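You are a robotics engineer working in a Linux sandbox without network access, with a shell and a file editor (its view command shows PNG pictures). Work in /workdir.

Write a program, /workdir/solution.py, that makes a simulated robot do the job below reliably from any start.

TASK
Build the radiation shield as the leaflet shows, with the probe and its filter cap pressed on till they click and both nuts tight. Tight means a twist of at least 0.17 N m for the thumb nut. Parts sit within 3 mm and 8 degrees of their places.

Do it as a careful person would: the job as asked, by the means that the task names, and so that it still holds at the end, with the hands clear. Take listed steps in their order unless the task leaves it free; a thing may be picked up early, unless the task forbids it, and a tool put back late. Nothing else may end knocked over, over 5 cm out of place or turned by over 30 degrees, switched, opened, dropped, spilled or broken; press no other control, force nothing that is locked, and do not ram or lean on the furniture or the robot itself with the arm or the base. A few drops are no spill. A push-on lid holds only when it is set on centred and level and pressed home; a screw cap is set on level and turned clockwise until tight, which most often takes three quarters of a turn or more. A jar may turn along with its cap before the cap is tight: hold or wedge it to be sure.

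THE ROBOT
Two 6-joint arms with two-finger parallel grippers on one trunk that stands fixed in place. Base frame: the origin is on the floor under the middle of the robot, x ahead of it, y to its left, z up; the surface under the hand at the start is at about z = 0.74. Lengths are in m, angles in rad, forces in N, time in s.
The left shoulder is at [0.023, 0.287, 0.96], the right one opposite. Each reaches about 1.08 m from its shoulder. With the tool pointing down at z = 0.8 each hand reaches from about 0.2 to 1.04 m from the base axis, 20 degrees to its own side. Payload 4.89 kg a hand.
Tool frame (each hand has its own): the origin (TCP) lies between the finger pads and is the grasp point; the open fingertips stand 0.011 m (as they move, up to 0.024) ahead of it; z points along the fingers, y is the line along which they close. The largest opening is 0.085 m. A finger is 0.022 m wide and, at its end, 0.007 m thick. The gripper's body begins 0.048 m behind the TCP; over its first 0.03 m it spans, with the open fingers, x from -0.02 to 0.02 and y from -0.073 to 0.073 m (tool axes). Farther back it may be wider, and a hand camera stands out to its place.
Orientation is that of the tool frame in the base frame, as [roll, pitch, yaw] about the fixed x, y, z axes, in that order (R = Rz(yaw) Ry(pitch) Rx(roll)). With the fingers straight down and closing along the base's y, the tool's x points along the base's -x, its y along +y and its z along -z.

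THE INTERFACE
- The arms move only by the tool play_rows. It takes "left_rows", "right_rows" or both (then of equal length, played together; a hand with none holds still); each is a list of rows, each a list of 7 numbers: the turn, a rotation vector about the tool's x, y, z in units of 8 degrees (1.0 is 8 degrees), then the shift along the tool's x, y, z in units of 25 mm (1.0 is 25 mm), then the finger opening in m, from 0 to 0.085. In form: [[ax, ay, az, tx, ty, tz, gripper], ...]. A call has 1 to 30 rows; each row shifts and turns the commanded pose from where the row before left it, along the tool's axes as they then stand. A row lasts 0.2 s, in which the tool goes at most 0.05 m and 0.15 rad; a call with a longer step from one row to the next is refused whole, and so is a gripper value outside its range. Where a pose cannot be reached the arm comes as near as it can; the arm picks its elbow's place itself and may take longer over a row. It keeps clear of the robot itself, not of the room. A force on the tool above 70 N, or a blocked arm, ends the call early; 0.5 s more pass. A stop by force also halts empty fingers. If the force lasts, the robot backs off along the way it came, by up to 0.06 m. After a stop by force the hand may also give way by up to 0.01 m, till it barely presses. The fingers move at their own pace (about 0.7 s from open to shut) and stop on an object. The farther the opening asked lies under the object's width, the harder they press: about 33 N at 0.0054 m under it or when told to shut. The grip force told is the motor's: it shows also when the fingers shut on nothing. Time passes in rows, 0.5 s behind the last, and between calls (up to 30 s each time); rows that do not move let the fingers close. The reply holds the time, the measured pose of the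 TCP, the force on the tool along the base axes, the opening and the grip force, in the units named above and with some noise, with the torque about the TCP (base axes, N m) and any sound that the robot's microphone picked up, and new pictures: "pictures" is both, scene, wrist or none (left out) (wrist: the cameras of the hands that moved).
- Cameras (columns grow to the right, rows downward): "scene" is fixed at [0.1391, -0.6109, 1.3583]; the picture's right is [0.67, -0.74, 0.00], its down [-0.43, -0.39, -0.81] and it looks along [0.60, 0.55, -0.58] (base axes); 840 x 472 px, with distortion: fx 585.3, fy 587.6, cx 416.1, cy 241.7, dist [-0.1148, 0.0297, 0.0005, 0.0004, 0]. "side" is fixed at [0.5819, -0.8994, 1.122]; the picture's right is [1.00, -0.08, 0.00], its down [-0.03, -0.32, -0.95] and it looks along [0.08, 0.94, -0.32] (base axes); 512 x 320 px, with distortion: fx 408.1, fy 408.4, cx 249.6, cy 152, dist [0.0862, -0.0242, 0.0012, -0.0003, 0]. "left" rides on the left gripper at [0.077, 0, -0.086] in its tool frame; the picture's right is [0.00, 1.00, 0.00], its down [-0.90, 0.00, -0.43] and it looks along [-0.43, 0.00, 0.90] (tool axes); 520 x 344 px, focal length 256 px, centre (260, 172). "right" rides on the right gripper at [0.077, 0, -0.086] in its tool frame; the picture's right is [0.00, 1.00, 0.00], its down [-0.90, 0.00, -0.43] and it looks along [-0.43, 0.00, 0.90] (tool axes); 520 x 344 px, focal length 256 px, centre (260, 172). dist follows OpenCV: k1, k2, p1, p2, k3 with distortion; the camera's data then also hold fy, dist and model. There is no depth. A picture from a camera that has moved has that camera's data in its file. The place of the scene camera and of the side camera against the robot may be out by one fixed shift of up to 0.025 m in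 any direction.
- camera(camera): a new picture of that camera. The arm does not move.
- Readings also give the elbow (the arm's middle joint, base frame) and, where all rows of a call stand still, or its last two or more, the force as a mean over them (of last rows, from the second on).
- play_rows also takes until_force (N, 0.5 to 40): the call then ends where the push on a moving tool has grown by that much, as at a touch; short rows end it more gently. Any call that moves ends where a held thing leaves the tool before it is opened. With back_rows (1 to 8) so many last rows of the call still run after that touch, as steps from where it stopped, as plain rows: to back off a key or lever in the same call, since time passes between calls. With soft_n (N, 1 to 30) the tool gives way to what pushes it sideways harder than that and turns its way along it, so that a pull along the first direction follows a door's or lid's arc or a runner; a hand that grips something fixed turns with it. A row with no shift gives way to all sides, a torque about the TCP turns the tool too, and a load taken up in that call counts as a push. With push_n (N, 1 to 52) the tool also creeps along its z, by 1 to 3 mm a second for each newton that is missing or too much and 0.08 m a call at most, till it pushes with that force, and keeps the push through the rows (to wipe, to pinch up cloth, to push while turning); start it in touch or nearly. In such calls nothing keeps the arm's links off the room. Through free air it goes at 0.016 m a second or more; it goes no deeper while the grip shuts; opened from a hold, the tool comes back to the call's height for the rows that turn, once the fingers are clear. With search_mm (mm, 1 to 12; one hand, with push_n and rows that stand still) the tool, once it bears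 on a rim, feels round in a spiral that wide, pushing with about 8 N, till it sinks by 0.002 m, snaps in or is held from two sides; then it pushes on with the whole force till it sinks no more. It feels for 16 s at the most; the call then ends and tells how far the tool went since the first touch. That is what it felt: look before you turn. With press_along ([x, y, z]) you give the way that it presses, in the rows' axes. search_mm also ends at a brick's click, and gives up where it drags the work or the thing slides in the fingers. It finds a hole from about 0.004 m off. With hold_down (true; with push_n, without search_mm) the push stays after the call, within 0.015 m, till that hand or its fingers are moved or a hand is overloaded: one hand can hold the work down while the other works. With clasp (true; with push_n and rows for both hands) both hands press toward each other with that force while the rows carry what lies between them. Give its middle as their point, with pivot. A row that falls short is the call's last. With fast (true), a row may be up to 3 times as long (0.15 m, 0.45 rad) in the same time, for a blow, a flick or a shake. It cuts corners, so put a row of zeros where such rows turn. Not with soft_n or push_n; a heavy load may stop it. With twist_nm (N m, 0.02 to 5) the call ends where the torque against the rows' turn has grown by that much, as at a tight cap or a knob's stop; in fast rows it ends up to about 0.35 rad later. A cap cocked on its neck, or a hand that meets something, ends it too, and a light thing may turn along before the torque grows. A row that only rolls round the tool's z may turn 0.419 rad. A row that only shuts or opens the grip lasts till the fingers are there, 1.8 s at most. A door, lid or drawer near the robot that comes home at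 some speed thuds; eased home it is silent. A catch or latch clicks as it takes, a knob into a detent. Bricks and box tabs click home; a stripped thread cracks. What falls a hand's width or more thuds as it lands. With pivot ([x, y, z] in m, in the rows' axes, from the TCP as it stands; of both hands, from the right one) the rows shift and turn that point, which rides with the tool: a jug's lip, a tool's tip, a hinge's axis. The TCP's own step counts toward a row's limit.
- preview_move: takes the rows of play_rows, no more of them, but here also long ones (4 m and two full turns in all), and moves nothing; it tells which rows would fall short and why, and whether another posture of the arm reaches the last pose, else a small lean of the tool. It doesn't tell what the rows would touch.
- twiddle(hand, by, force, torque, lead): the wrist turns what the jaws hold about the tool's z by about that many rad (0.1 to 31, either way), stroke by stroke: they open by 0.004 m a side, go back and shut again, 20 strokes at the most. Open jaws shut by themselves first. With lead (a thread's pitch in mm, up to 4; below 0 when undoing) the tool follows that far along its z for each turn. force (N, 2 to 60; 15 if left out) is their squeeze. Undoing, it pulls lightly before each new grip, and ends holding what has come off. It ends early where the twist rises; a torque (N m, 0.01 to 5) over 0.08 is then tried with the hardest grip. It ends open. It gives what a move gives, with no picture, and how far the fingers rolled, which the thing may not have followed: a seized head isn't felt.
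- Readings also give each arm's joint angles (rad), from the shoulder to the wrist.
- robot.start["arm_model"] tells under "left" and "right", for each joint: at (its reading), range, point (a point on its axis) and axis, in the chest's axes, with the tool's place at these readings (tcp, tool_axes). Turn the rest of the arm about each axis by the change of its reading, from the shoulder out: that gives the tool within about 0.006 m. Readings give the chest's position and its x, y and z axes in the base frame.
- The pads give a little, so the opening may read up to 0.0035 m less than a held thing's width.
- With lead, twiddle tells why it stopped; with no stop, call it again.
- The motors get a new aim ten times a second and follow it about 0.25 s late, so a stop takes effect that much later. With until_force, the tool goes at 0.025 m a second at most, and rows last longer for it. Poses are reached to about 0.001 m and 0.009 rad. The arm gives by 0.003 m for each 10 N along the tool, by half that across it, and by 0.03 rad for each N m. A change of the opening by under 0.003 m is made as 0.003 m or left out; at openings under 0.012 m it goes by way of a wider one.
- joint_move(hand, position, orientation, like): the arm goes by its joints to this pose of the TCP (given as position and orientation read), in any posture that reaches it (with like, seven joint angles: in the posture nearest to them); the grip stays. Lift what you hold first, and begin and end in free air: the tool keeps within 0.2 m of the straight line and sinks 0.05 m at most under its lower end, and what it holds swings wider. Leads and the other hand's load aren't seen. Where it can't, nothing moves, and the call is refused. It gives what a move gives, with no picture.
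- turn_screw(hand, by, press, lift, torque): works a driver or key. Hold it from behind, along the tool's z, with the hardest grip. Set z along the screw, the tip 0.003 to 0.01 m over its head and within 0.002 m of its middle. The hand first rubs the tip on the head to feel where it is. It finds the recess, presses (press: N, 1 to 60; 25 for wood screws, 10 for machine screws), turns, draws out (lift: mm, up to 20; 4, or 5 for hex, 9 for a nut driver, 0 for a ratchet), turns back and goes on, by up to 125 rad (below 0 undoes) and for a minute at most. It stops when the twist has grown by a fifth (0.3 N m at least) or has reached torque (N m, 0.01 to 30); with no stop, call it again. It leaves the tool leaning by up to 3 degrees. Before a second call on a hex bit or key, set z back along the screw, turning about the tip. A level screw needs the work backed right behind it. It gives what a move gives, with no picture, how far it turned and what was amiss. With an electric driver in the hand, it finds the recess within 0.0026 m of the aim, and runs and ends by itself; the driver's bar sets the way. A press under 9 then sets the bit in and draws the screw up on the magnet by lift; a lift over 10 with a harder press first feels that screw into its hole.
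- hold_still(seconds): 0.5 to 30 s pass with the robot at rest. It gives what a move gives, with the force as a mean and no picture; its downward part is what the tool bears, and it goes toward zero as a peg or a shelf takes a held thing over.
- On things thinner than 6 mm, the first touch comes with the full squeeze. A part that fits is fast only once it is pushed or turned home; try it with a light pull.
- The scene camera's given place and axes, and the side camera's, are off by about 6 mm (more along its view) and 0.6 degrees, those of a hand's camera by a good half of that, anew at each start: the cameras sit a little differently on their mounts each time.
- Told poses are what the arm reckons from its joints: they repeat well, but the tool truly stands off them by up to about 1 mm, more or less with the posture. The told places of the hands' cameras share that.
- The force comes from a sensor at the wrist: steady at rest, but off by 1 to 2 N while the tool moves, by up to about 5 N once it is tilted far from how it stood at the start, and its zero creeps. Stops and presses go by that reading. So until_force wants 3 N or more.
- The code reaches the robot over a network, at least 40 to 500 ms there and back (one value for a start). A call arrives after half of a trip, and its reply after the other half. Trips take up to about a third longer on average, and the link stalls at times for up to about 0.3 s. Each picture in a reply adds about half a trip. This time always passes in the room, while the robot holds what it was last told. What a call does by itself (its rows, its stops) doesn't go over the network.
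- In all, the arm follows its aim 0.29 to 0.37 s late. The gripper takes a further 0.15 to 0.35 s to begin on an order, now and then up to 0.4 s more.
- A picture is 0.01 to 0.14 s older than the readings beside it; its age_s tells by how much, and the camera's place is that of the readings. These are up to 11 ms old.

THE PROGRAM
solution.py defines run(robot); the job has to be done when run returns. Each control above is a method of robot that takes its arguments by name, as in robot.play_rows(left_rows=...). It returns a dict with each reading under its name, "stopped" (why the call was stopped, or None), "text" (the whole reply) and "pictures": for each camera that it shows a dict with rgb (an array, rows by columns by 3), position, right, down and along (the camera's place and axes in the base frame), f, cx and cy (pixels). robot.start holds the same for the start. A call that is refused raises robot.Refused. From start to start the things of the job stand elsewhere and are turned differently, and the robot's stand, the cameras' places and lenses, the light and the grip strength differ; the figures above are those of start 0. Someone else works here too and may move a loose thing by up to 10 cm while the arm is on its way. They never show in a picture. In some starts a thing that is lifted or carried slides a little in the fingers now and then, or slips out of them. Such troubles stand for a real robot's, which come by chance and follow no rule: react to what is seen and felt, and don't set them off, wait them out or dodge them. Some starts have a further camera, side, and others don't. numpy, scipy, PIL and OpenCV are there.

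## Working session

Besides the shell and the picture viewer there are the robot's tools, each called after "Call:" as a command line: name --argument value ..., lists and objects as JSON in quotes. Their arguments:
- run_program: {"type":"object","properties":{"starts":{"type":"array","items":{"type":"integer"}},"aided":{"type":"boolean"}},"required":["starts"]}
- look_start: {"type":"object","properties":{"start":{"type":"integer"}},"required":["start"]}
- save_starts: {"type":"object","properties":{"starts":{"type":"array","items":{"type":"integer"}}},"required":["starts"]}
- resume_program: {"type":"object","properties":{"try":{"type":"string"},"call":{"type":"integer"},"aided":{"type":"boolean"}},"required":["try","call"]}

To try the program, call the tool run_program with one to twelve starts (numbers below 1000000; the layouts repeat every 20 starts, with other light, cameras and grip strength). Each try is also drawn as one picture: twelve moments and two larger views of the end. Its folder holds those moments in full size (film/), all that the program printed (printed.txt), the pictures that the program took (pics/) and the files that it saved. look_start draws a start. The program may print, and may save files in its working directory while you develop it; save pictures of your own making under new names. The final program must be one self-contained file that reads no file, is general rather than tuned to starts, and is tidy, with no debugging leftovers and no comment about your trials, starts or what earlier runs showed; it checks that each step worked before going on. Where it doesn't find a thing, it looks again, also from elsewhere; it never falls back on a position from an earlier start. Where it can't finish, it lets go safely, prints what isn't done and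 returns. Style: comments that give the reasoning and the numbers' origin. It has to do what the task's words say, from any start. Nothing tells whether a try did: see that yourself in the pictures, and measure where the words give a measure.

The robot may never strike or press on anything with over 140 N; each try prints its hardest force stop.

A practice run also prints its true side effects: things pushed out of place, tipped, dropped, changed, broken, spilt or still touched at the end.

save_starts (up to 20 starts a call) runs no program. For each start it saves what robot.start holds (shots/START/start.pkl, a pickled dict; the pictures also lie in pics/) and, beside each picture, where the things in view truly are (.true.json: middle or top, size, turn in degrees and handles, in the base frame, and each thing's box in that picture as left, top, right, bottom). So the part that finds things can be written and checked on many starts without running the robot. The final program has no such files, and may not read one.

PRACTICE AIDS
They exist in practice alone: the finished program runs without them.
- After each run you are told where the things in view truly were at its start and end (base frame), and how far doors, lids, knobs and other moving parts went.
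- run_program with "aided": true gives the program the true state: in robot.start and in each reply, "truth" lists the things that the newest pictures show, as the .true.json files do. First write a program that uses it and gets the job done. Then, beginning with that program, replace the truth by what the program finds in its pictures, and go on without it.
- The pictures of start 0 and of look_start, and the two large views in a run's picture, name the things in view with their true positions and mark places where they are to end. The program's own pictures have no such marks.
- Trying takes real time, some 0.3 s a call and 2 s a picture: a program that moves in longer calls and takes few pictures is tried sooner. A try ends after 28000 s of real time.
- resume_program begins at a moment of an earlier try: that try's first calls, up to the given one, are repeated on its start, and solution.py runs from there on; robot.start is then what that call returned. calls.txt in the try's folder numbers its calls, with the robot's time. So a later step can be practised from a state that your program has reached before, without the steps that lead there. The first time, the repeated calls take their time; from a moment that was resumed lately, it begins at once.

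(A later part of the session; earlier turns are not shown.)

```bash
cd /workdir && cat src/40_views.py src/50_bench.py
```

```text
# ---------------------------------------------------------------------------------------------
# Pictures
# ---------------------------------------------------------------------------------------------

def grown(image, radius):
    """The image with each cell raised to the highest value within the radius."""
    a = np.arange(-int(radius), int(radius) + 1)
    return cv2.dilate(image, np.uint8(np.hypot(*np.meshgrid(a, a)) <= radius + 0.3))


def gripper_boxes(opening):
    """Boxes (low corner, high corner) round the fingers, their links and the palm, in tool axes."""
    y, z = opening / 2 / MM, fingertip(opening) / MM
    half = [((-11, y, z - 38), (11, y + 7.5, z)),
            ((-8, y, z - 40), (8, y + 14, z - 6)),
            ((-15, y + 4, z - 62), (15, y + 30, z - 40)),
            ((-20, 0, -100), (20, y / 4 + 65, -48))]
    mirrored = [((a[0], -b[1], a[2]), (b[0], -a[1], b[2])) for a, b in half]
    return np.array(half + mirrored) * MM


def colour_classes(tones):
    """Masks for the colours of the kit. The mat in the same picture cancels the colour cast."""
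    like_mat = tones[(tones[..., 1] > 0.08) & (abs(tones[..., 2]) < 0.2)]
    mat = np.median(like_mat, axis=0) if len(like_mat) > 3000 else (4.98, 0.13, 0.03)
    light, green, warm = np.moveaxis(tones - mat, 2, 0)
    neutral = (green < -0.06) & (abs(warm) < 0.22)
    masks = {"green": (green >= -0.06) & (abs(warm) < 0.22), "brass": warm > 0.27,
             "blue": warm < -0.22, "dark": neutral & (light < 0.03), "grey": neutral}
    return {name: np.uint8(mask) for name, mask in masks.items()}


class View:
    """A hand camera's picture with the pose it was taken from."""

    def __init__(self, arm):
        picture = arm.reply["pictures"][arm.side]
        # The camera's axes are told more finely than the tool's orientation.
        axes = turn(turn_vector(np.c_[picture["right"], picture["down"], picture["along"]]))
        self.arm, self.width = arm, arm.width
        self.told = Pose(arm.reading("position"), axes @ TOLD_MOUNT.R.T)
        self.rgb, self.f = picture["rgb"], picture["f"]
        self.centre = np.array([picture["cx"], picture["cy"]]) - 0.5
        # Logarithms make contrasts independent of the exposure. The channels are lightness, and
        # two hues that shadows leave alone: green against purple, and red against blue.
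        self.smooth = cv2.GaussianBlur(np.float32(self.rgb), (0, 0), 0.7)
        self.tones = np.log(self.smooth + 40) @ TONES
        self.colours = colour_classes(self.tones)
        self.place_camera()

    def place_camera(self):
        """Takes up the arm's calibration, and marks the pixels that the gripper leaves free."""
        self.tool = self.told.shifted(self.arm.bias)
        self.camera = self.tool @ self.arm.mount
        self.free = np.pad(np.ones(np.array(self.rgb.shape[:2]) - 6, np.uint8), 3)
        for box in gripper_boxes(self.width):
            corners = self.pixels(self.tool(list(itertools.product(*box.T))))
            cv2.fillConvexPoly(self.free, cv2.convexHull(np.int32(corners.round())), 0)

    def pixels(self, points):
        seen = self.camera.local(points)
        return self.centre + self.f * seen[..., :2] / np.maximum(seen[..., 2:], MM)

    def rays(self, pixels):
        return unit(np.c_[(pixels - self.centre) / self.f, np.ones(len(pixels))] @ self.camera.R.T)

    def shows(self, points):
        return sample(self.free, self.pixels(points), cv2.INTER_NEAREST) > 0

    def outline(self, thing, spacing):
        """Points on the thing's visible edges, with their pixels and normals in the picture."""
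        points, tangents = thing.shape.edges(thing.pose.local(self.camera.p), spacing)
        pixels = self.pixels(thing.pose(points))
        along = unit(self.pixels(thing.pose(points + 0.1 * MM * tangents)) - pixels)
        return thing.pose(points), pixels, along @ [[0, 1], [-1, 0]]

    def match(self, thing, reach, others):
        """Looks across each of the thing's edges, reach pixels each way, for the picture's edge.

        Returns the edge points, how their pixels follow a shift, their misses and their trust.
        """
        eye = self.camera.p
        distance = norm(thing.middle - eye)
        spacing = np.ceil(3 * distance / self.f / MM) * MM / 2        # about 1.5 pixels
        points, pixels, normals = self.outline(thing, spacing)
        seen = self.shows(points)
        for other in others:
            aside = norm(cross(other.middle - eye, thing.middle - eye)) / distance
            if other is not thing and aside < thing.shape.bulk + other.shape.bulk:
                seen &= ~other.shape.hides(other.pose.local(points), other.pose.local(eye))
        grain = max(1, self.f * MM / distance)
        reach = np.ceil(2 * reach * grain) / 2
        steps = np.arange(-reach - 1, reach + 1.01, 0.5)
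        profile = sample(self.smooth, pixels[:, None] + steps[:, None] * normals[:, None])
        profile = profile / (profile.mean(1, keepdims=True) + 40) @ TONES
        slope = norm((profile[:, 2:] - profile[:, :-2]) * TONE_WEIGHTS)
        before, peak, after = slope[:, :-2], slope[:, 1:-1], slope[:, 2:]
        peak = peak * ((peak >= before) & (peak > after))
        best = np.arange(len(points)), (peak * np.exp(-(steps[2:-2] / reach) ** 2)).argmax(1)
        before, peak, after = before[best], peak[best], after[best]
        miss = steps[2 + best[1]] + np.clip(
            0.25 * (after - before) / np.maximum(2 * peak - before - after, 1e-6), -0.25, 0.25)
        depth = self.camera.local(points)[:, 2:]
        follow = np.c_[self.f * normals, -((pixels - self.centre) * normals).sum(1)] / depth
        trust = np.clip((peak - 0.015) / 0.06, 0, 1)
        return points[seen], follow[seen] @ self.camera.R.T / grain, miss[seen] / grain, trust[seen]


TONES = np.float32([[1 / 3, -0.5, 1], [1 / 3, 1, 0], [1 / 3, -0.5, -1]])
TONE_WEIGHTS = np.float32([1, 1.5, 0.7])


def sample(image, pixels, method=cv2.INTER_CUBIC):
    """The image's values at an array of pixels; 0 outside it."""
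    flat = np.float32(pixels if pixels.ndim == 3 else pixels.reshape(1, -1, 2))
    return cv2.remap(image, flat, None, method).reshape(pixels.shape[:-1] + image.shape[2:])


# How far a fit may take a pose from its first guess: shifts along, then turns about x, y and z.
def leeway(*mm_then_degrees):
    return np.array(mm_then_degrees) * np.repeat([MM, DEG], 3)


SLIDING = leeway(3, 3, 0.001, 0.001, 0.001, 1)
RESTING = leeway(10, 10, 0.4, 0.3, 0.3, 30)
LEANING = leeway(10, 10, 3, 8, 8, 30)
MOUNTED = leeway(4, 4, 4, 0.5, 0.5, 0.5)


def in_range(thing, views):
    return [view for view in views if norm(thing.middle - view.camera.p) < 0.4
            and (abs(view.pixels(thing.middle) - view.centre) < view.centre).all()]


def fit(things, views, reaches, leeways=RESTING, others=(), arms=(), axes=np.eye(3)):
    """Moves the things, and the camera mounts of arms, till their edges lie on the pictures'.

    There is one Gauss-Newton step for each reach; edges that miss by much count little.
    """
    leeways = np.vstack([np.broadcast_to(leeways, (len(things), 6))] + [MOUNTED] * len(arms))
    stiffness, moved = leeways.ravel() ** -2.0, np.zeros(leeways.size)
    for reach in reaches:
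        normal, pull = np.diag(stiffness), -stiffness * moved
        for i, thing in enumerate(things):
            for view in in_range(thing, views):
                points, follow, miss, trust = view.match(thing, reach, others)
                rates, slots = [follow @ axes, np.cross(points - thing.middle, follow) @ axes], [i]
                if view.arm in arms:
                    rates += [-follow @ view.tool.R,
                              -np.cross(points - view.camera.p, follow) @ view.tool.R]
                    slots += [len(things) + arms.index(view.arm)]
                rates, slots = np.hstack(rates), (6 * np.c_[slots] + np.arange(6)).ravel()
                weighted = rates.T * trust / (1 + (3 * miss / reach) ** 2)
                normal[np.ix_(slots, slots)] += weighted @ rates
                pull[slots] += weighted @ miss
        step = np.linalg.solve(normal, pull)
        moved += step
        steps = step.reshape(-1, 2, 3)
        for thing, (shift, spin) in zip(things, steps @ axes.T):
            thing.pose = thing.pose.turned(turn(spin), thing.middle).shifted(shift)
        for arm, (shift, spin) in zip(arms, steps[len(things):]):
            arm.mount = Pose(arm.mount.p + shift, turn(spin) @ arm.mount.R)
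        for view in views if arms else ():
            view.place_camera()


def support(thing, views, others=()):
    """The share of the thing's edges that the pictures bear out, from 0 to 1."""
    matches = [view.match(thing, 1.5, others)[2:] for view in in_range(thing, views)]
    miss, trust = np.hstack(matches + [np.zeros((2, 3))])
    return np.mean(trust * np.exp(-(miss / 0.7) ** 2))


def overlap(thing, views):
    """How well the thing's outline covers the patch of its colour, from 0 to 1."""
    common, either = 0, 1
    for view in in_range(thing, views):
        span = int(view.f * thing.shape.bulk / view.camera.local(thing.middle)[2]) + 4
        window = np.round(view.pixels(thing.middle)) + np.mgrid[-span:span, -span:span].T
        eye = thing.pose.local(view.camera.p)
        inside = thing.shape.hides(eye + view.rays(window.reshape(-1, 2)) @ thing.pose.R, eye)
        inside = np.uint8(inside.reshape(2 * span, 2 * span))
        free, coloured = (sample(mask, window, cv2.INTER_NEAREST)
                          for mask in (view.free, view.colours[thing.shape.colour]))
        common += (free & inside & coloured).sum()
        either += (free & (inside | coloured & grown(inside, 4))).sum()
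    return common / either
# ---------------------------------------------------------------------------------------------
# Finding the things on the bench
# ---------------------------------------------------------------------------------------------

# The table's height is given; the mat and the base plate on it are 10 mm thick each.
TABLE, MAT, BASE_TOP = 0.74, 0.75, 0.76
BASE_HALF = 72 * MM                       # the base plate with the rails round it

# The angles between its axis and the vertical at which each small thing can come to rest.
RESTING_LEANS = {SPACER: (0, 90), PROBE: (0, 90), CAP: (0, 90, 180), NUT: (0, 60, 90, 180),
                 RING: (0,)}


def resting(shape, point, lean, spin):
    """The shape at rest on the level of the point, with its middle over it."""
    thing = Thing(shape, Pose(R=turn(spin * UP) @ turn(lean * LEFT)))
    lowest = thing.pose(shape.skin(3 * MM))[:, 2].min()
    thing.pose.p[:] = np.subtract(point, [*thing.middle[:2], lowest])
    return thing


def peaks(image, least, apart):
    """The highest cells of an image that lie some cells apart, the highest first."""
    image = image.copy()
    while image.max() > least:
        row, column = np.unravel_index(image.argmax(), image.shape)
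        cv2.circle(image, (int(column), int(row)), apart, 0, cv2.FILLED)
        yield row, column


def blurred(image, sigma):
    return cv2.GaussianBlur(np.float32(image), (0, 0), sigma)


def nearest_views(point, views, count):
    views = [view for view in views if view.shows(point + 9 * MM * circle(0, 1)).all()]
    return sorted(views, key=lambda view: norm(view.camera.p - point))[:count]


def likeness(thing, views, others=()):
    """How much the pictures show this thing here, by edges and colour. A true one has over 0.35."""
    if thing.shape.colour == "grey":
        return support(thing, views, others)
    return support(thing, views, others) * np.sqrt(overlap(thing, views))


def rough_likeness(thing, shifts, views):
    """A quick measure like the last, which forgives 1.5 mm, for the thing at many shifts."""
    edges, colour, count = np.zeros((3, len(shifts)))
    skin = thing.pose(thing.shape.skin(6 * MM))
    for view in views:
        _, pixels, normals = view.outline(thing, 3 * MM)
        moves = (view.pixels(thing.middle + shifts) - view.pixels(thing.middle))[:, None]
        across = normals * 1.5 * MM * view.f / norm(thing.middle - view.camera.p)
        one, other = (sample(view.tones, pixels + moves + side * across, cv2.INTER_LINEAR)
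                      for side in (-1, 1))
        free = sample(view.free, pixels + moves, cv2.INTER_NEAREST)
        edges += (np.minimum(norm((one - other) * TONE_WEIGHTS) / 0.25, 1) * free).mean(1)
        colour += sample(view.colours[thing.shape.colour] & view.free, view.pixels(skin) + moves,
                         cv2.INTER_NEAREST).mean(1)
        count += free.mean(1)
    return edges * colour / (count + 0.1) ** 2


def turn_to_holes(disc, views):
    """Spins a plate or the roof till its rod holes lie on the two darkest spots at their radius."""
    spins = [Pose(R=turn(a * UP)) for a in np.arange(-90, 90, 3) * DEG]
    holes = np.array([(disc.pose @ spin)(disc.shape.rims[:, :3]) for spin in spins])
    darkness = np.zeros(len(spins))
    for view in in_range(disc, views):
        light = sample(view.tones, view.pixels(holes))[..., 0]
        darkness += ((np.median(light) - light) * view.shows(holes)).sum(1)
    disc.pose = disc.pose @ spins[darkness.argmax()]


def triangulated_features(views):
    """Points in space from the features that pairs of pictures share."""
    sift, seen, points = cv2.SIFT_create(contrastThreshold=0.025), [], [np.zeros((0, 3))]
    for view in views:
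        keys, looks = sift.detectAndCompute(cv2.cvtColor(view.rgb, cv2.COLOR_RGB2GRAY), view.free)
        if len(keys) > 2:
            seen.append((view.camera.p, view.rays(cv2.KeyPoint_convert(keys)), looks))
    for (a, a_rays, a_looks), (b, b_rays, b_looks) in itertools.combinations(seen, 2):
        pairs = [(m.queryIdx, m.trainIdx) for m, n in cv2.BFMatcher().knnMatch(a_looks, b_looks, 2)
                 if m.distance < 0.7 * n.distance]
        i, j = np.array(pairs, int).reshape(-1, 2).T
        across = np.cross(a_rays[i], b_rays[j])
        depth = (np.cross(b - a, b_rays[j]) * across).sum(1) / (norm(across) ** 2 + 1e-12)
        meet = (abs(unit(across) @ (b - a)) < 1.5 * MM) & (norm(across) > 0.15) & (depth > 0.1)
        points.append((a + depth[:, None] * a_rays[i])[meet])
    return np.vstack(points)


class Bench:
    """What is known of the bench. Maps of it are seen from above, in cells of 1 mm."""

    CELLS = (1000, 1400)

    def __init__(self, centre):
        self.mat, self.mat_half = Pose([*centre[:2], MAT]), np.zeros(2)
        self.corner = self.mat.p - np.array([*self.CELLS, 0]) * MM / 2
        self.grid = np.float32(self.place(np.dstack(np.indices(self.CELLS))))
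        self.fixed = np.full(self.CELLS, TABLE, np.float32)    # heights of all that stays put
        self.open = np.zeros(self.CELLS, bool)                 # where loose things can lie
        self.base = None
        self.loose, self.built = [], []

    @property
    def things(self):
        return [self.base] + self.built + self.loose

    def place(self, cells):
        return self.corner + np.asarray(cells) @ np.eye(2, 3) * MM

    def cells(self, points):
        cells = np.rint((points - self.corner)[..., :2] / MM).astype(int)
        return tuple(np.moveaxis(np.clip(cells, 0, np.array(self.CELLS) - 1), -1, 0))

    def within(self, pose, half):
        return (abs(pose.local(self.grid)[..., :2]) < half).all(2)

    def mosaic(self, views, height):
        """The mean of the pictures' colour masks and lightness, cast on a level plane.

        Only what truly is at that height falls on the same cells from every side.
        """
        names = [*views[0].colours, "light"]
        total = np.zeros((*self.CELLS, len(names) + 1), np.float32)
        for view in views:
            rows, columns = self.cells(view.camera.p + np.array([[-0.28], [0.28]]))
            window = np.s_[rows[0]:rows[1], columns[0]:columns[1]]
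            points = self.grid[window] + (height - MAT) * UP
            layers = np.dstack([*view.colours.values(), view.tones[..., 0], view.free])
            way = points - view.camera.p
            steep = np.clip(1 - (norm(way[..., :2]) / way[..., 2]) ** 4, 0, 1)
            total[window] += steep[..., None] * sample(
                layers * view.free[..., None], view.pixels(points), cv2.INTER_LINEAR)
        return dict(zip(names, np.moveaxis(total / (total[..., -1:] + 1e-3), 2, 0)))

    def spot_discs(self, views):
        """Rough places of the plates and the roof: rings of edges that all face one centre."""
        down, across = np.gradient(blurred(self.mosaic(views, MAT + 5 * MM)["light"], 2.5))
        slope = down + 1j * across
        facing = slope ** 2 / (abs(slope) ** 2 + 0.004 ** 2)
        offset = np.add.outer(np.arange(-62, 63), 1j * np.arange(-62, 63))
        ring = np.exp(2j * np.angle(offset) - ((abs(offset) - PLATE.radius / MM) / 3) ** 2)
        response = sum(cv2.filter2D(part(facing), -1, part(ring) / abs(ring).sum())
                       for part in (np.real, np.imag))
        return [Thing(PLATE, Pose(self.place(cell))) for cell in peaks(response, 0.55, 60)]

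    def find_mat(self, views):
        """Finds the mat's outline, and gives the map of where it is bare."""
        green = self.mosaic(views, MAT)["green"] > 0.8
        _, patches, stats, _ = cv2.connectedComponentsWithStats(np.uint8(green))
        green = patches == 1 + stats[1:, cv2.CC_STAT_AREA].argmax()
        box = self.place(cv2.boxPoints(cv2.minAreaRect(np.argwhere(blurred(green, 4) > 0.5))))
        self.mat = Pose(box.mean(0), turn(wrap(bearing(box[1] - box[0]), np.pi / 2) * UP))
        self.mat_half = self.mat.local(box).max(0)[:2] + MM
        return green

    def find_base(self, views, bare):
        """The base hides the widest patch of the mat, and its socket is the dark spot in that."""
        hidden = np.uint8(self.within(self.mat, self.mat_half) & ~bare)
        depth = cv2.distanceTransform(hidden, cv2.DIST_L2, 5)
        light = blurred(self.mosaic(views, BASE_TOP + 9 * MM)["light"], 7)
        middle = np.where(depth > depth.max() - 8, light, np.inf)
        socket = self.place(np.unravel_index(middle.argmin(), self.CELLS)) + (BASE_TOP - MAT) * UP
        guesses = [Thing(BASE, Pose(socket, self.mat.R @ turn(a * UP))) for a in (0, np.pi / 2)]
        fit(guesses, views, (6, 5, 4, 3, 2, 1.5))
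        self.base = max(guesses, key=lambda guess: support(guess, views))

    def chart_fixtures(self, views):
        """Maps the heights of the mat, the base plate, the leaflet and any bulky clutter."""
        self.fixed[self.within(self.mat, self.mat_half)] = MAT
        self.fixed[self.within(self.base.pose, BASE_HALF)] = BASE_TOP + MM
        # A wide warm patch beside or behind the mat is no part of the kit, but a rag or the like.
        clutter = blurred(self.mosaic(views, MAT + 0.02)["brass"], 20) > 0.45
        clutter = grown(np.uint8(clutter & (self.mat.local(self.grid)[..., 0] > -0.1)), 20) > 0
        self.fixed[clutter] = TABLE + 0.08
        # The table ends 35 mm before the mat and 170 mm beside it.
        table = self.within(self.mat.shifted(0.045 * AHEAD), self.mat_half + (0.08, 0.165))
        self.open = table & ~clutter & (norm((self.grid - self.base.pose.p)[..., :2]) > 16 * MM)
        # The leaflet leans behind the mat: it is the plane through most of the raised features.
        points = triangulated_features(views)
        points = points[(points[:, 2] > MAT + 0.02) & (self.mat.local(points)[:, 0] > 0.14)]
        if len(points) < 30:
            raise Trouble("the leaflet was not found")
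        trios = np.random.default_rng(0).choice(points, (400, 3))
        on_plane = [abs((points - a) @ unit(cross(b - a, c - a))) < 3 * MM for a, b, c in trios
                    if norm(cross(b - a, c - a)) > 1e-3]
        points = points[max(on_plane, key=np.sum)]
        *slope, offset = np.linalg.lstsq(np.c_[points[:, 1:], np.ones(len(points))], points[:, 0],
                                         rcond=None)[0]
        height = (self.grid[..., 0] - slope[0] * self.grid[..., 1] - offset) / slope[1]
        along = unit([slope[0], 1, 0])
        ends = np.percentile(points @ along, (0.5, 99.5)) + (-0.05, 0.05)
        leaflet = (self.grid @ along > ends[0]) & (self.grid @ along < ends[1])
        self.fixed[leaflet] = np.clip(height, self.fixed, TABLE + 0.32)[leaflet]
        self.open &= ~(leaflet & (height > TABLE))

    def resting_guesses(self, shape, point, views, heights):
        """Every way that the shape may rest near the point, each at its best place, with a score."""
        spots = point + np.mgrid[-16:17:1.6, -16:17:1.6, 0:1].reshape(3, -1).T * MM
        ground = heights[self.cells(spots)]
        free = self.open[self.cells(spots)] & ~self.taken(spots)
        steps = np.round(ground / (5 * MM))
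        levels = [np.median(ground[steps == step]) for step in np.unique(steps)
                  if np.mean(free & (steps == step)) > 0.1]
        for level, lean in itertools.product(levels, RESTING_LEANS[shape]):
            places = spots[free & (abs(ground - level) < 3 * MM)]
            spins = range(0, 180 if shape is SPACER else 360, 15) if lean % 180 else [0]
            for spin in spins if len(places) else ():
                guess = resting(shape, [*point[:2], level], lean * DEG, spin * DEG)
                scores = rough_likeness(guess, places - point, views)
                guess.pose = guess.pose.shifted(places[scores.argmax()] - point)
                yield scores.max(), (shape, lean), guess

    def identify(self, point, shapes, views, heights):
        """The shape and pose that best explain what the pictures show at the point, if any do."""
        views, others = nearest_views(point, views, 4), self.things
        kinds = {}
        scored = [entry for shape in shapes
                  for entry in self.resting_guesses(shape, point, views, heights)]
        for score, kind, guess in sorted(scored, key=lambda entry: -entry[0]):
            if score > 0.25:
                kinds.setdefault(kind, []).append(guess)
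        guesses = [guess for kind in kinds.values() for guess in kind[:4]]
        if not guesses or len(views) < 2:
            return None
        fit(guesses, views, (4, 3, 2, 1.5), others=others)
        level = max(guesses, key=lambda guess: likeness(guess, views, others))
        # It may also lean on the mat's edge or on a neighbour, but that has to show clearly.
        leaning = Thing(level.shape, level.pose)
        fit([leaning], views, (4, 3, 2, 2, 1.5), LEANING, others)
        scores = likeness(level, views, others), likeness(leaning, views, others) - 0.06
        best = (level, leaning)[np.argmax(scores)]
        apart = all(norm(best.middle - other.middle) > 11 * MM for other in others
                    if other.shape not in DISCS)
        return best if max(scores) > 0.3 and apart else None

    def identify_disc(self, disc, views):
        views = nearest_views(disc.middle, views, 5)
        fit([disc], views, (8, 6, 4, 3), LEANING)
        # The roof's middle is as light as its top, where a plate has a shaded hole.
        spots = disc.pose(np.multiply.outer((15 * MM, 27 * MM), circle(1, 0.2)) + PLATE.height * UP)
        shade = [np.diff(np.median(sample(view.tones, view.pixels(spots))[..., 0], axis=1))
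                 for view in views]
        disc.shape = PLATE if np.median(shade) > 0.28 else ROOF
        fit([disc], views, (3, 2), LEANING)
        turn_to_holes(disc, views)
        fit([disc], views, (2, 1.5), LEANING)
        return disc if support(disc, views) > 0.3 else None

    def heights(self, things):
        """The map of the fixtures with these things on it."""
        heights = self.fixed.copy()
        for thing in things:
            points = thing.pose(thing.shape.skin(0.7 * MM))
            np.maximum.at(heights, self.cells(points), np.float32(points[:, 2]))
        return heights

    def taken(self, points):
        """Whether each point lies within 4 mm of a small thing that is known, seen from above."""
        skins = [t.pose(t.shape.skin(4 * MM)) for t in self.things
                 if t.shape not in DISCS and norm(t.pose.p - points[0]) < 0.12]
        near = norm((np.vstack(skins + [np.zeros((0, 3))])[:, None] - points)[..., :2]) < 4.5 * MM
        return near.any(0)

    def find_loose(self, views, centre, radius):
        """Lists anew the loose things within the radius of the centre, the plainest first."""
        def inside(points):
            return norm((points - centre)[..., :2]) < radius

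        self.loose = [thing for thing in self.loose if not inside(thing.middle)
                      or len(nearest_views(thing.middle, views, 2)) < 2]
        for disc in self.spot_discs(views):
            if inside(disc.middle) and norm(disc.pose.p - self.base.pose.p) > 0.06:
                self.loose += filter(None, [self.identify_disc(disc, views)])
        ground = self.heights(thing for thing in self.things if thing.shape in DISCS)
        # 2 mm over the mat cuts through every small thing, on the mat or on the table beside it.
        maps = self.mosaic(views, MAT + 2 * MM)
        searched = inside(self.grid) & self.open
        clear_mat = grown(np.uint8(abs(ground - MAT) > MM), 9) == 0
        for colour, shapes, where in (("blue", [PROBE], searched), ("brass", [CAP, NUT], searched),
                                      ("grey", [SPACER, RING], searched & clear_mat),
                                      ("dark", [SPACER, RING], searched)):
            spots = (blurred(maps[colour], 3.5) - blurred(maps[colour], 16)) * where
            barren = []
            for point in map(self.place, peaks(spots, 0.3, 5)):
                if all(norm(point - p) > 14 * MM for p in barren) and not self.taken(point[None])[0]:
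                    if thing := self.identify(point, shapes, views, ground):
                        self.loose.append(thing)
                    else:
                        barren.append(point)
```

```bash
cd /workdir && cat src/60_plans.py src/70_robot.py
```

```text
# ---------------------------------------------------------------------------------------------
# Planning grips and ways
# ---------------------------------------------------------------------------------------------

def box_points(boxes, spacing):
    """Points all over the faces of boxes."""
    points = []
    for low, high in boxes:
        steps = [np.linspace(a, b, int((b - a) / spacing) + 2) for a, b in zip(low, high)]
        grid = np.stack(np.meshgrid(*steps), -1).reshape(-1, 3)
        points.append(grid[((grid == low) | (grid == high)).any(1)])
    return np.vstack(points)


@functools.lru_cache(maxsize=None)
def finger_points(*openings):
    return np.vstack([box_points(gripper_boxes(w)[[0, 1, 4, 5]], 3 * MM) for w in openings])


@functools.lru_cache(maxsize=None)
def body_points(opening):
    """The links and palm, the camera, the connector opposite, and the round body behind them."""
    fittings = np.array([((30, -24, -125), (100, 24, -78)), ((-60, -18, -130), (-30, 18, -85))])
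    barrel = [0.039 * circle(0.039, 0.01) - back * UP for back in np.arange(0.095, 0.25, 0.015)]
    return np.vstack([box_points([*gripper_boxes(opening)[[2, 3, 6, 7]], *fittings * MM], 0.01),
                      *barrel])


# The underside of a ball that holds a joint of the wrist, whose radius is 40 mm.
JOINT = 0.052 * np.vstack([np.cos(a) * circle(np.cos(a), 0.4) - np.sin(a) * UP
                           for a in np.linspace(0, np.pi / 2, 5)])


class Room:
    """The free room over the bench, without the thing that is being handled."""

    def __init__(self, bench, without=None):
        self.bench = bench
        self.heights = {0: bench.heights(thing for thing in bench.things if thing is not without)}

    def gap(self, points, margin):
        """How far the points stand over all that lies within the margin (mm) to their sides."""
        if margin not in self.heights:
            self.heights[margin] = grown(self.heights[0], margin)
        return (points[:, 2] - self.heights[margin][self.bench.cells(points)]).min()

    def arm_gap(self, arm, pose, opening, margin):
        joints = arm.wrist(pose.p, pose.z)[1]
        forearm = joints[2] + 0.12 * unit(arm.shoulder + 0.15 * UP - joints[2])
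        balls = np.linspace(joints, [*joints[1:], forearm], 3, False).reshape(-1, 1, 3) + JOINT
        return self.gap(np.vstack([pose(body_points(opening)), *balls]), margin)

    def admits(self, arm, pose, width, opening, margin):
        """Whether the hand has room at the pose to open and close between two widths."""
        return (self.gap(pose(finger_points(width, opening)), margin) > 1.5 * MM
                and arm.reaches(pose) and self.arm_gap(arm, pose, opening, 6) > 5 * MM)

    def headroom(self, arm, pose, load=None):
        """How far the hand and its load are over the least height for quick moves."""
        width = round(arm.width, 3)
        points = [finger_points(width)] + ([load.pose(load.shape.skin(6 * MM))] if load else [])
        return min(self.gap(pose(np.vstack(points)), 15), self.arm_gap(arm, pose, width, 15)) - 0.02

    def route(self, arm, goal, load=None):
        """Poses that take the hand up, over all that is in its way, and down to the goal."""
        # Close to its own shoulder the arm cannot pass, so it may have to swing wide.
        middle = (arm.aim.p + goal.p) / 2
        outward = bearing(middle - arm.shoulder)
        wide = Pose([*(arm.shoulder + 0.48 * heading(outward))[:2], middle[2] + 0.04],
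                    tool_axes(outward))
        ways = [arm.path(arm.aim, goal), arm.path(arm.aim, wide) + arm.path(wide, goal)]
        way = [arm.aim] + min(ways, key=lambda way: sum(not arm.reaches(pose) for pose in way))
        needs = [max(pose.p[2] - self.headroom(arm, pose, load)
                     for pose in [a] + arm.path(a, b, 0.015, 0.07)) for a, b in zip(way, way[1:])]
        levels = np.max([[pose.p[2] for pose in way], [0] + needs, needs + [0]], axis=0)
        levels = np.minimum(np.maximum.accumulate(levels), np.maximum.accumulate(levels[::-1])[::-1])
        way = [Pose([*pose.p[:2], level], pose.R) for pose, level in zip(way, levels)]
        # The arm follows late and would cut the two corners, so each takes a row of its own.
        way = [arm.aim, way[0], *way, way[-1], goal]
        return [pose for a, b in zip(way, way[1:]) for pose in arm.path(a, b, 0.049, 0.148)]


class Seat:
    """Where a part may go: its possible poses, the height over them at which it meets its rod or
    socket, and how far over them it may be let go, to slide the rest of the way.
    """

    def __init__(self, poses, entry=0.0, slide=0.0):
        self.poses, self.entry, self.slide = poses, entry, slide


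def spun(pose, count):
    return [pose @ Pose(R=turn(a * UP)) for a in np.linspace(0, 2 * np.pi, count, False)]


def grips(thing):
    """The ways to take a thing, each as its cost, the tool's pose and the width between the pads.

    A grip is the better, the more of the wall lies within the pads and the less the hand tilts.
    """
    offset, width, low, high = thing.shape.wall
    axis = thing.pose.z
    if abs(axis[2]) > 0.9:
        closings = [(pose.R[:, 0], width) for pose in spun(thing.pose, 24)]
        down = -np.sign(axis[2]) * axis
    else:
        closings = [(side * unit(cross(UP, axis)), width) for side in (-1, 1)]
        closings += [(side * axis, thing.shape.height) for side in (-1, 1) if abs(axis[2]) < 0.25]
        down = -UP
    tilts = [0] if thing.shape in DISCS else [0, -15, 15, -25, 25, -35, 35, -45, 45]
    for (y, span), tilt in itertools.product(closings, tilts):
        z = turn(tilt * DEG * y) @ unit(down - (down @ y) * y)
        axes = np.stack([cross(y, z), y, z], axis=1)
        by_ends = abs(y @ axis) > 0.5
        wall = np.linspace(low - high, high - low, 9)[:, None] / 2 * axis @ axes
        centre = thing.middle if by_ends else thing.pose((low + high) / 2 * UP)
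        # A plate held between its holes shows one of them to the camera, and takes pushes evenly.
        awkward = 0.5 * by_ends + (abs(y @ thing.pose.R[:, 1]) if offset else 0)
        for aside, depth in itertools.product([0] if offset else [0, -3, 3, -6, 6], range(12)):
            shift = np.array([aside, 0, -depth]) * MM
            within = np.minimum(-(wall + shift)[:, 2], 11 * MM - abs(wall + shift)[:, 0])
            hold = np.clip(within / (2.5 * MM), 0, 1).mean()
            cost = 3 * (1 - hold) ** 2 + 0.04 * abs(aside) + 0.01 * abs(tilt) + 0.02 * depth + awkward
            for out in {-offset, offset} if hold > 0.25 else ():
                place = centre + out * y - axes @ shift - fingertip(span) * z
                yield cost, Pose(place, axes), span


# How snugly the fingers may go in: the gap at each pad, the margin (mm) round them, and the cost.
SNUGNESS = ((5 * MM, 4, 0), (4 * MM, 2, 0.6), (2.5 * MM, 1, 1.5))

Plan = collections.namedtuple("Plan", "arm thing pick width opening seat goal drop")


def placings(room, arm, pick, grip, width, seat):
    """The ways to bring a thing held so to its seat: cost, its pose, and the height to let go."""
    for goal in seat.poses:
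        tool = goal @ grip
        if tool.z[2] > -0.2 or not arm.reaches(tool.shifted((seat.entry + 0.04) * UP)):
            continue
        for drop in np.linspace(0, seat.slide, int(seat.slide / (2.5 * MM)) + 1):
            if room.admits(arm, tool.shifted(drop * UP), width, width + 8 * MM, 2):
                swivel = abs(arm.roll(tool) - arm.roll(pick)) + 2 * angle_between(tool.z, pick.z)
                yield 0.1 * swivel + 0.1 * abs(arm.roll(tool)) + 20 * drop, goal, drop
                break


def make_plan(room, arm, thing, seat):
    """The best way for the arm to take the thing to the seat in one go, if there is any."""
    options = [(cost + extra, pick, width, width + 2 * gap, margin)
               for cost, pick, width in grips(thing) for gap, margin, extra in SNUGNESS]
    rolls = functools.lru_cache(maxsize=None)(lambda pick: abs(arm.roll(pick)))
    options.sort(key=lambda option: option[0] + 0.05 * rolls(option[1]))
    hopeless = set()
    for _, pick, width, opening, margin in options:
        if (pick not in hopeless and room.admits(arm, pick, width, opening, margin)
                and arm.reaches(pick.shifted(0.06 * UP))):
            ways = list(placings(room, arm, pick, thing.pose.inverse() @ pick, width, seat))
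            if ways:
                _, goal, drop = min(ways, key=lambda way: way[0])
                return Plan(arm, thing, pick, width, opening, seat, goal, drop)
            hopeless.add(pick)
    return None
# ---------------------------------------------------------------------------------------------
# Looking and moving about the bench
# ---------------------------------------------------------------------------------------------

# Where each hand looks to survey its half of the bench: ahead of and beside the mat's middle, and
# the hand's turn. Pictures from 0.3 m span 0.6 by 0.3 m, so that each spot shows in three or more.
SURVEY = ((-0.06, 0.1, 0), (-0.06, 0.24, -40), (-0.06, 0.38, 40), (-0.06, 0.36, -40),
          (0.11, 0.36, -40), (0.11, 0.38, 40), (0.11, 0.24, -40), (0.11, 0.1, 0))


class Workshop:
    """The two arms and what they know of the bench."""

    def __init__(self, robot):
        self.robot = robot
        self.arms = [Arm(robot, "left"), Arm(robot, "right")]
        self.bench = None
        self.surveys = 0

    def make_way(self, arm):
        for other in self.arms:
            if other is not arm and norm(other.aim.p - other.parked.p) > 0.02:
                other.play(self.route(other, other.parked))

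    def travel(self, arm, goal, load=None):
        """Takes the hand to the goal with the other one out of its way, and gives its view there."""
        self.make_way(arm)
        for _ in range(3):
            stopped = arm.play(self.route(arm, goal, load) + [goal] * 2, pictures="wrist")
            if stopped:
                raise Trouble(stopped)
            if norm(arm.pose.p - goal.p) < 4 * MM:
                return View(arm)
        raise Trouble("a pose was out of reach")

    def route(self, arm, goal, load=None):
        if self.bench is None:
            return arm.path(arm.aim, goal)
        return Room(self.bench).route(arm, goal, load)

    def look(self, arm, point, facing, slant, distance):
        """A view of the point along a line that slants from the vertical, or as near as can be."""
        room, poses = Room(self.bench), []
        for (flatter, farther), turned, tilt in itertools.product(
                ((1, 1), (0.7, 1.2), (0.3, 1.4)), np.arange(-90, 91, 30) * DEG, (0, 20 * DEG)):
            sight = np.sin(flatter * slant) * heading(facing) - np.cos(flatter * slant) * UP
            axes = tool_axes(facing + turned, tilt)
            pose = Pose(point - farther * distance * sight - axes @ arm.mount.p, axes)
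            right, down, along = sight @ axes @ arm.mount.R
            # The fingers fill the picture's lower third.
            if (abs(right) < 0.62 * along and -0.4 * along < down < 0.08 * along
                    and arm.reaches(pose) and room.headroom(arm, pose) > 0):
                poses.append((10 * farther + tilt + abs(arm.roll(pose) - arm.roll(arm.aim)), pose))
        return [self.travel(arm, pose) for _, pose in sorted(poses, key=lambda p: p[0])[:1]]

    def sweep(self, centre):
        """Views of the whole bench. Each sweep looks from other places than the one before."""
        views, turning = [], (-1) ** self.surveys
        self.surveys += 1
        for arm in self.arms:
            arm.opening = WIDEST
            for ahead, aside, facing in SURVEY:
                axes = tool_axes(-arm.inward * turning * facing * DEG)
                pose = arm.looking_at(centre + (ahead, -arm.inward * aside, 0), 0.3, axes)
                if arm.reaches(pose):
                    views.append(self.travel(arm, pose))
        return views

    def spot_mat(self):
        """The rough middle of the green mat, seen from high up and near the robot."""
        points = []
        for arm in self.arms:
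            arm.move(Pose((0.36, -0.22 * arm.inward, 1.12), tool_axes(0)), rest=2, pictures="wrist")
            view = View(arm)
            green = cv2.erode(view.colours["green"] & view.free, np.ones((7, 7)))
            rays = view.rays(np.argwhere(green)[:, ::-1])
            points.append(view.camera.p + rays * (MAT - view.camera.p[2]) / rays[:, 2:])
        if sum(map(len, points)) < 3000:
            raise Trouble("the mat was not found")
        return np.percentile(np.vstack(points), (0.3, 99.7), axis=0).mean(0)

    def circle_base(self, arm, base):
        """Close views from right over the base with the wrist at all its turns, and two slanted."""
        poses = [arm.rolled(base.pose((ROD_LENGTH + 0.05) * UP), -UP, roll * DEG)
                 for roll in range(-150, 151, 60)]
        outward = bearing(base.pose.p - arm.shoulder)
        poses += [arm.looking_at(base.middle, 0.25, tool_axes(outward + aside * DEG, 22 * DEG))
                  for aside in (-40, 40)]
        arm.move(poses[2].shifted(0.05 * UP))
        return [self.travel(arm, pose) for pose in poses if arm.reaches(pose)]

    def calibrate(self, bench, views):
        """Finds how each camera sits on its hand, and makes both arms agree on the base's place."""
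        bases = []
        for arm in self.arms:
            own = [view for view in views if view.arm is arm]
            base = Thing(BASE, Pose([*bench.base.pose.p[:2], BASE_TOP],
                                    turn(bearing(bench.base.pose.R[:, 0]) * UP)))
            discs = list(filter(None, (bench.identify_disc(d, own) for d in bench.spot_discs(own))))
            fit([base] + discs, own, (6, 5, 4, 3, 2, 2, 1.5, 1.5),
                [SLIDING] + [LEANING] * len(discs), arms=[arm])
            bases.append(base.pose.p)
        for arm, place in zip(self.arms, bases):
            arm.bias = np.mean(bases, axis=0) - place
        for view in views:
            view.place_camera()
        bench.base.pose = Pose(np.mean(bases, axis=0), base.pose.R)

    def explore(self):
        """Finds the mat, the base, the fixtures and the kit."""
        bench = Bench(self.spot_mat())
        views = self.sweep(bench.mat.p)
        # The big discs can be matched even while the cameras' places are still some mm out.
        for arm in self.arms:
            own = [view for view in views if view.arm is arm]
            fit(bench.spot_discs(own), own, (8, 6, 4, 3, 2, 1.5), LEANING, arms=[arm])
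        bench.find_base(views, bench.find_mat(views))
        for arm in reversed(self.arms):
            self.make_way(arm)
            views += self.circle_base(arm, bench.base)
        self.calibrate(bench, views)
        if support(bench.base, views) < 0.25:
            raise Trouble("the base was not found")
        bench.find_mat(views)
        bench.chart_fixtures(views)
        bench.find_loose(views, bench.mat.p, 1)
        self.bench = bench

    def survey(self):
        self.bench.find_loose(self.sweep(self.bench.mat.p), self.bench.mat.p, 1)

    def arms_for(self, thing):
        return sorted(self.arms, key=lambda arm: norm(arm.shoulder - thing.middle))

    def inspect(self, thing):
        """Looks closely at a thing and its neighbours. Gives what lies there now, and the views."""
        arm, point = self.arms_for(thing)[0], thing.middle
        outward, distance = bearing(point - arm.shoulder), 0.155 + thing.shape.radius
        arm.opening = WIDEST
        # Which end is which shows only from the ends.
        lying = abs(thing.pose.z[2]) < 0.9
        facings = bearing(thing.pose.z) + np.r_[0, np.pi] if lying else outward + np.r_[-1.05, 1.05]
        views = [view for facing in facings
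                 for view in self.look(arm, point, facing, 30 * DEG, distance)]
        if len(views) < 2:
            views += self.look(arm, point, outward + np.pi, 20 * DEG, distance)
        if len(views) >= 2:
            self.bench.find_loose(views, point, 0.05 + thing.shape.radius)
        found = [t for t in self.bench.loose if t.shape is thing.shape and norm(t.middle - point) < 0.02]
        return min(found, key=lambda t: norm(t.middle - point), default=None), views
```

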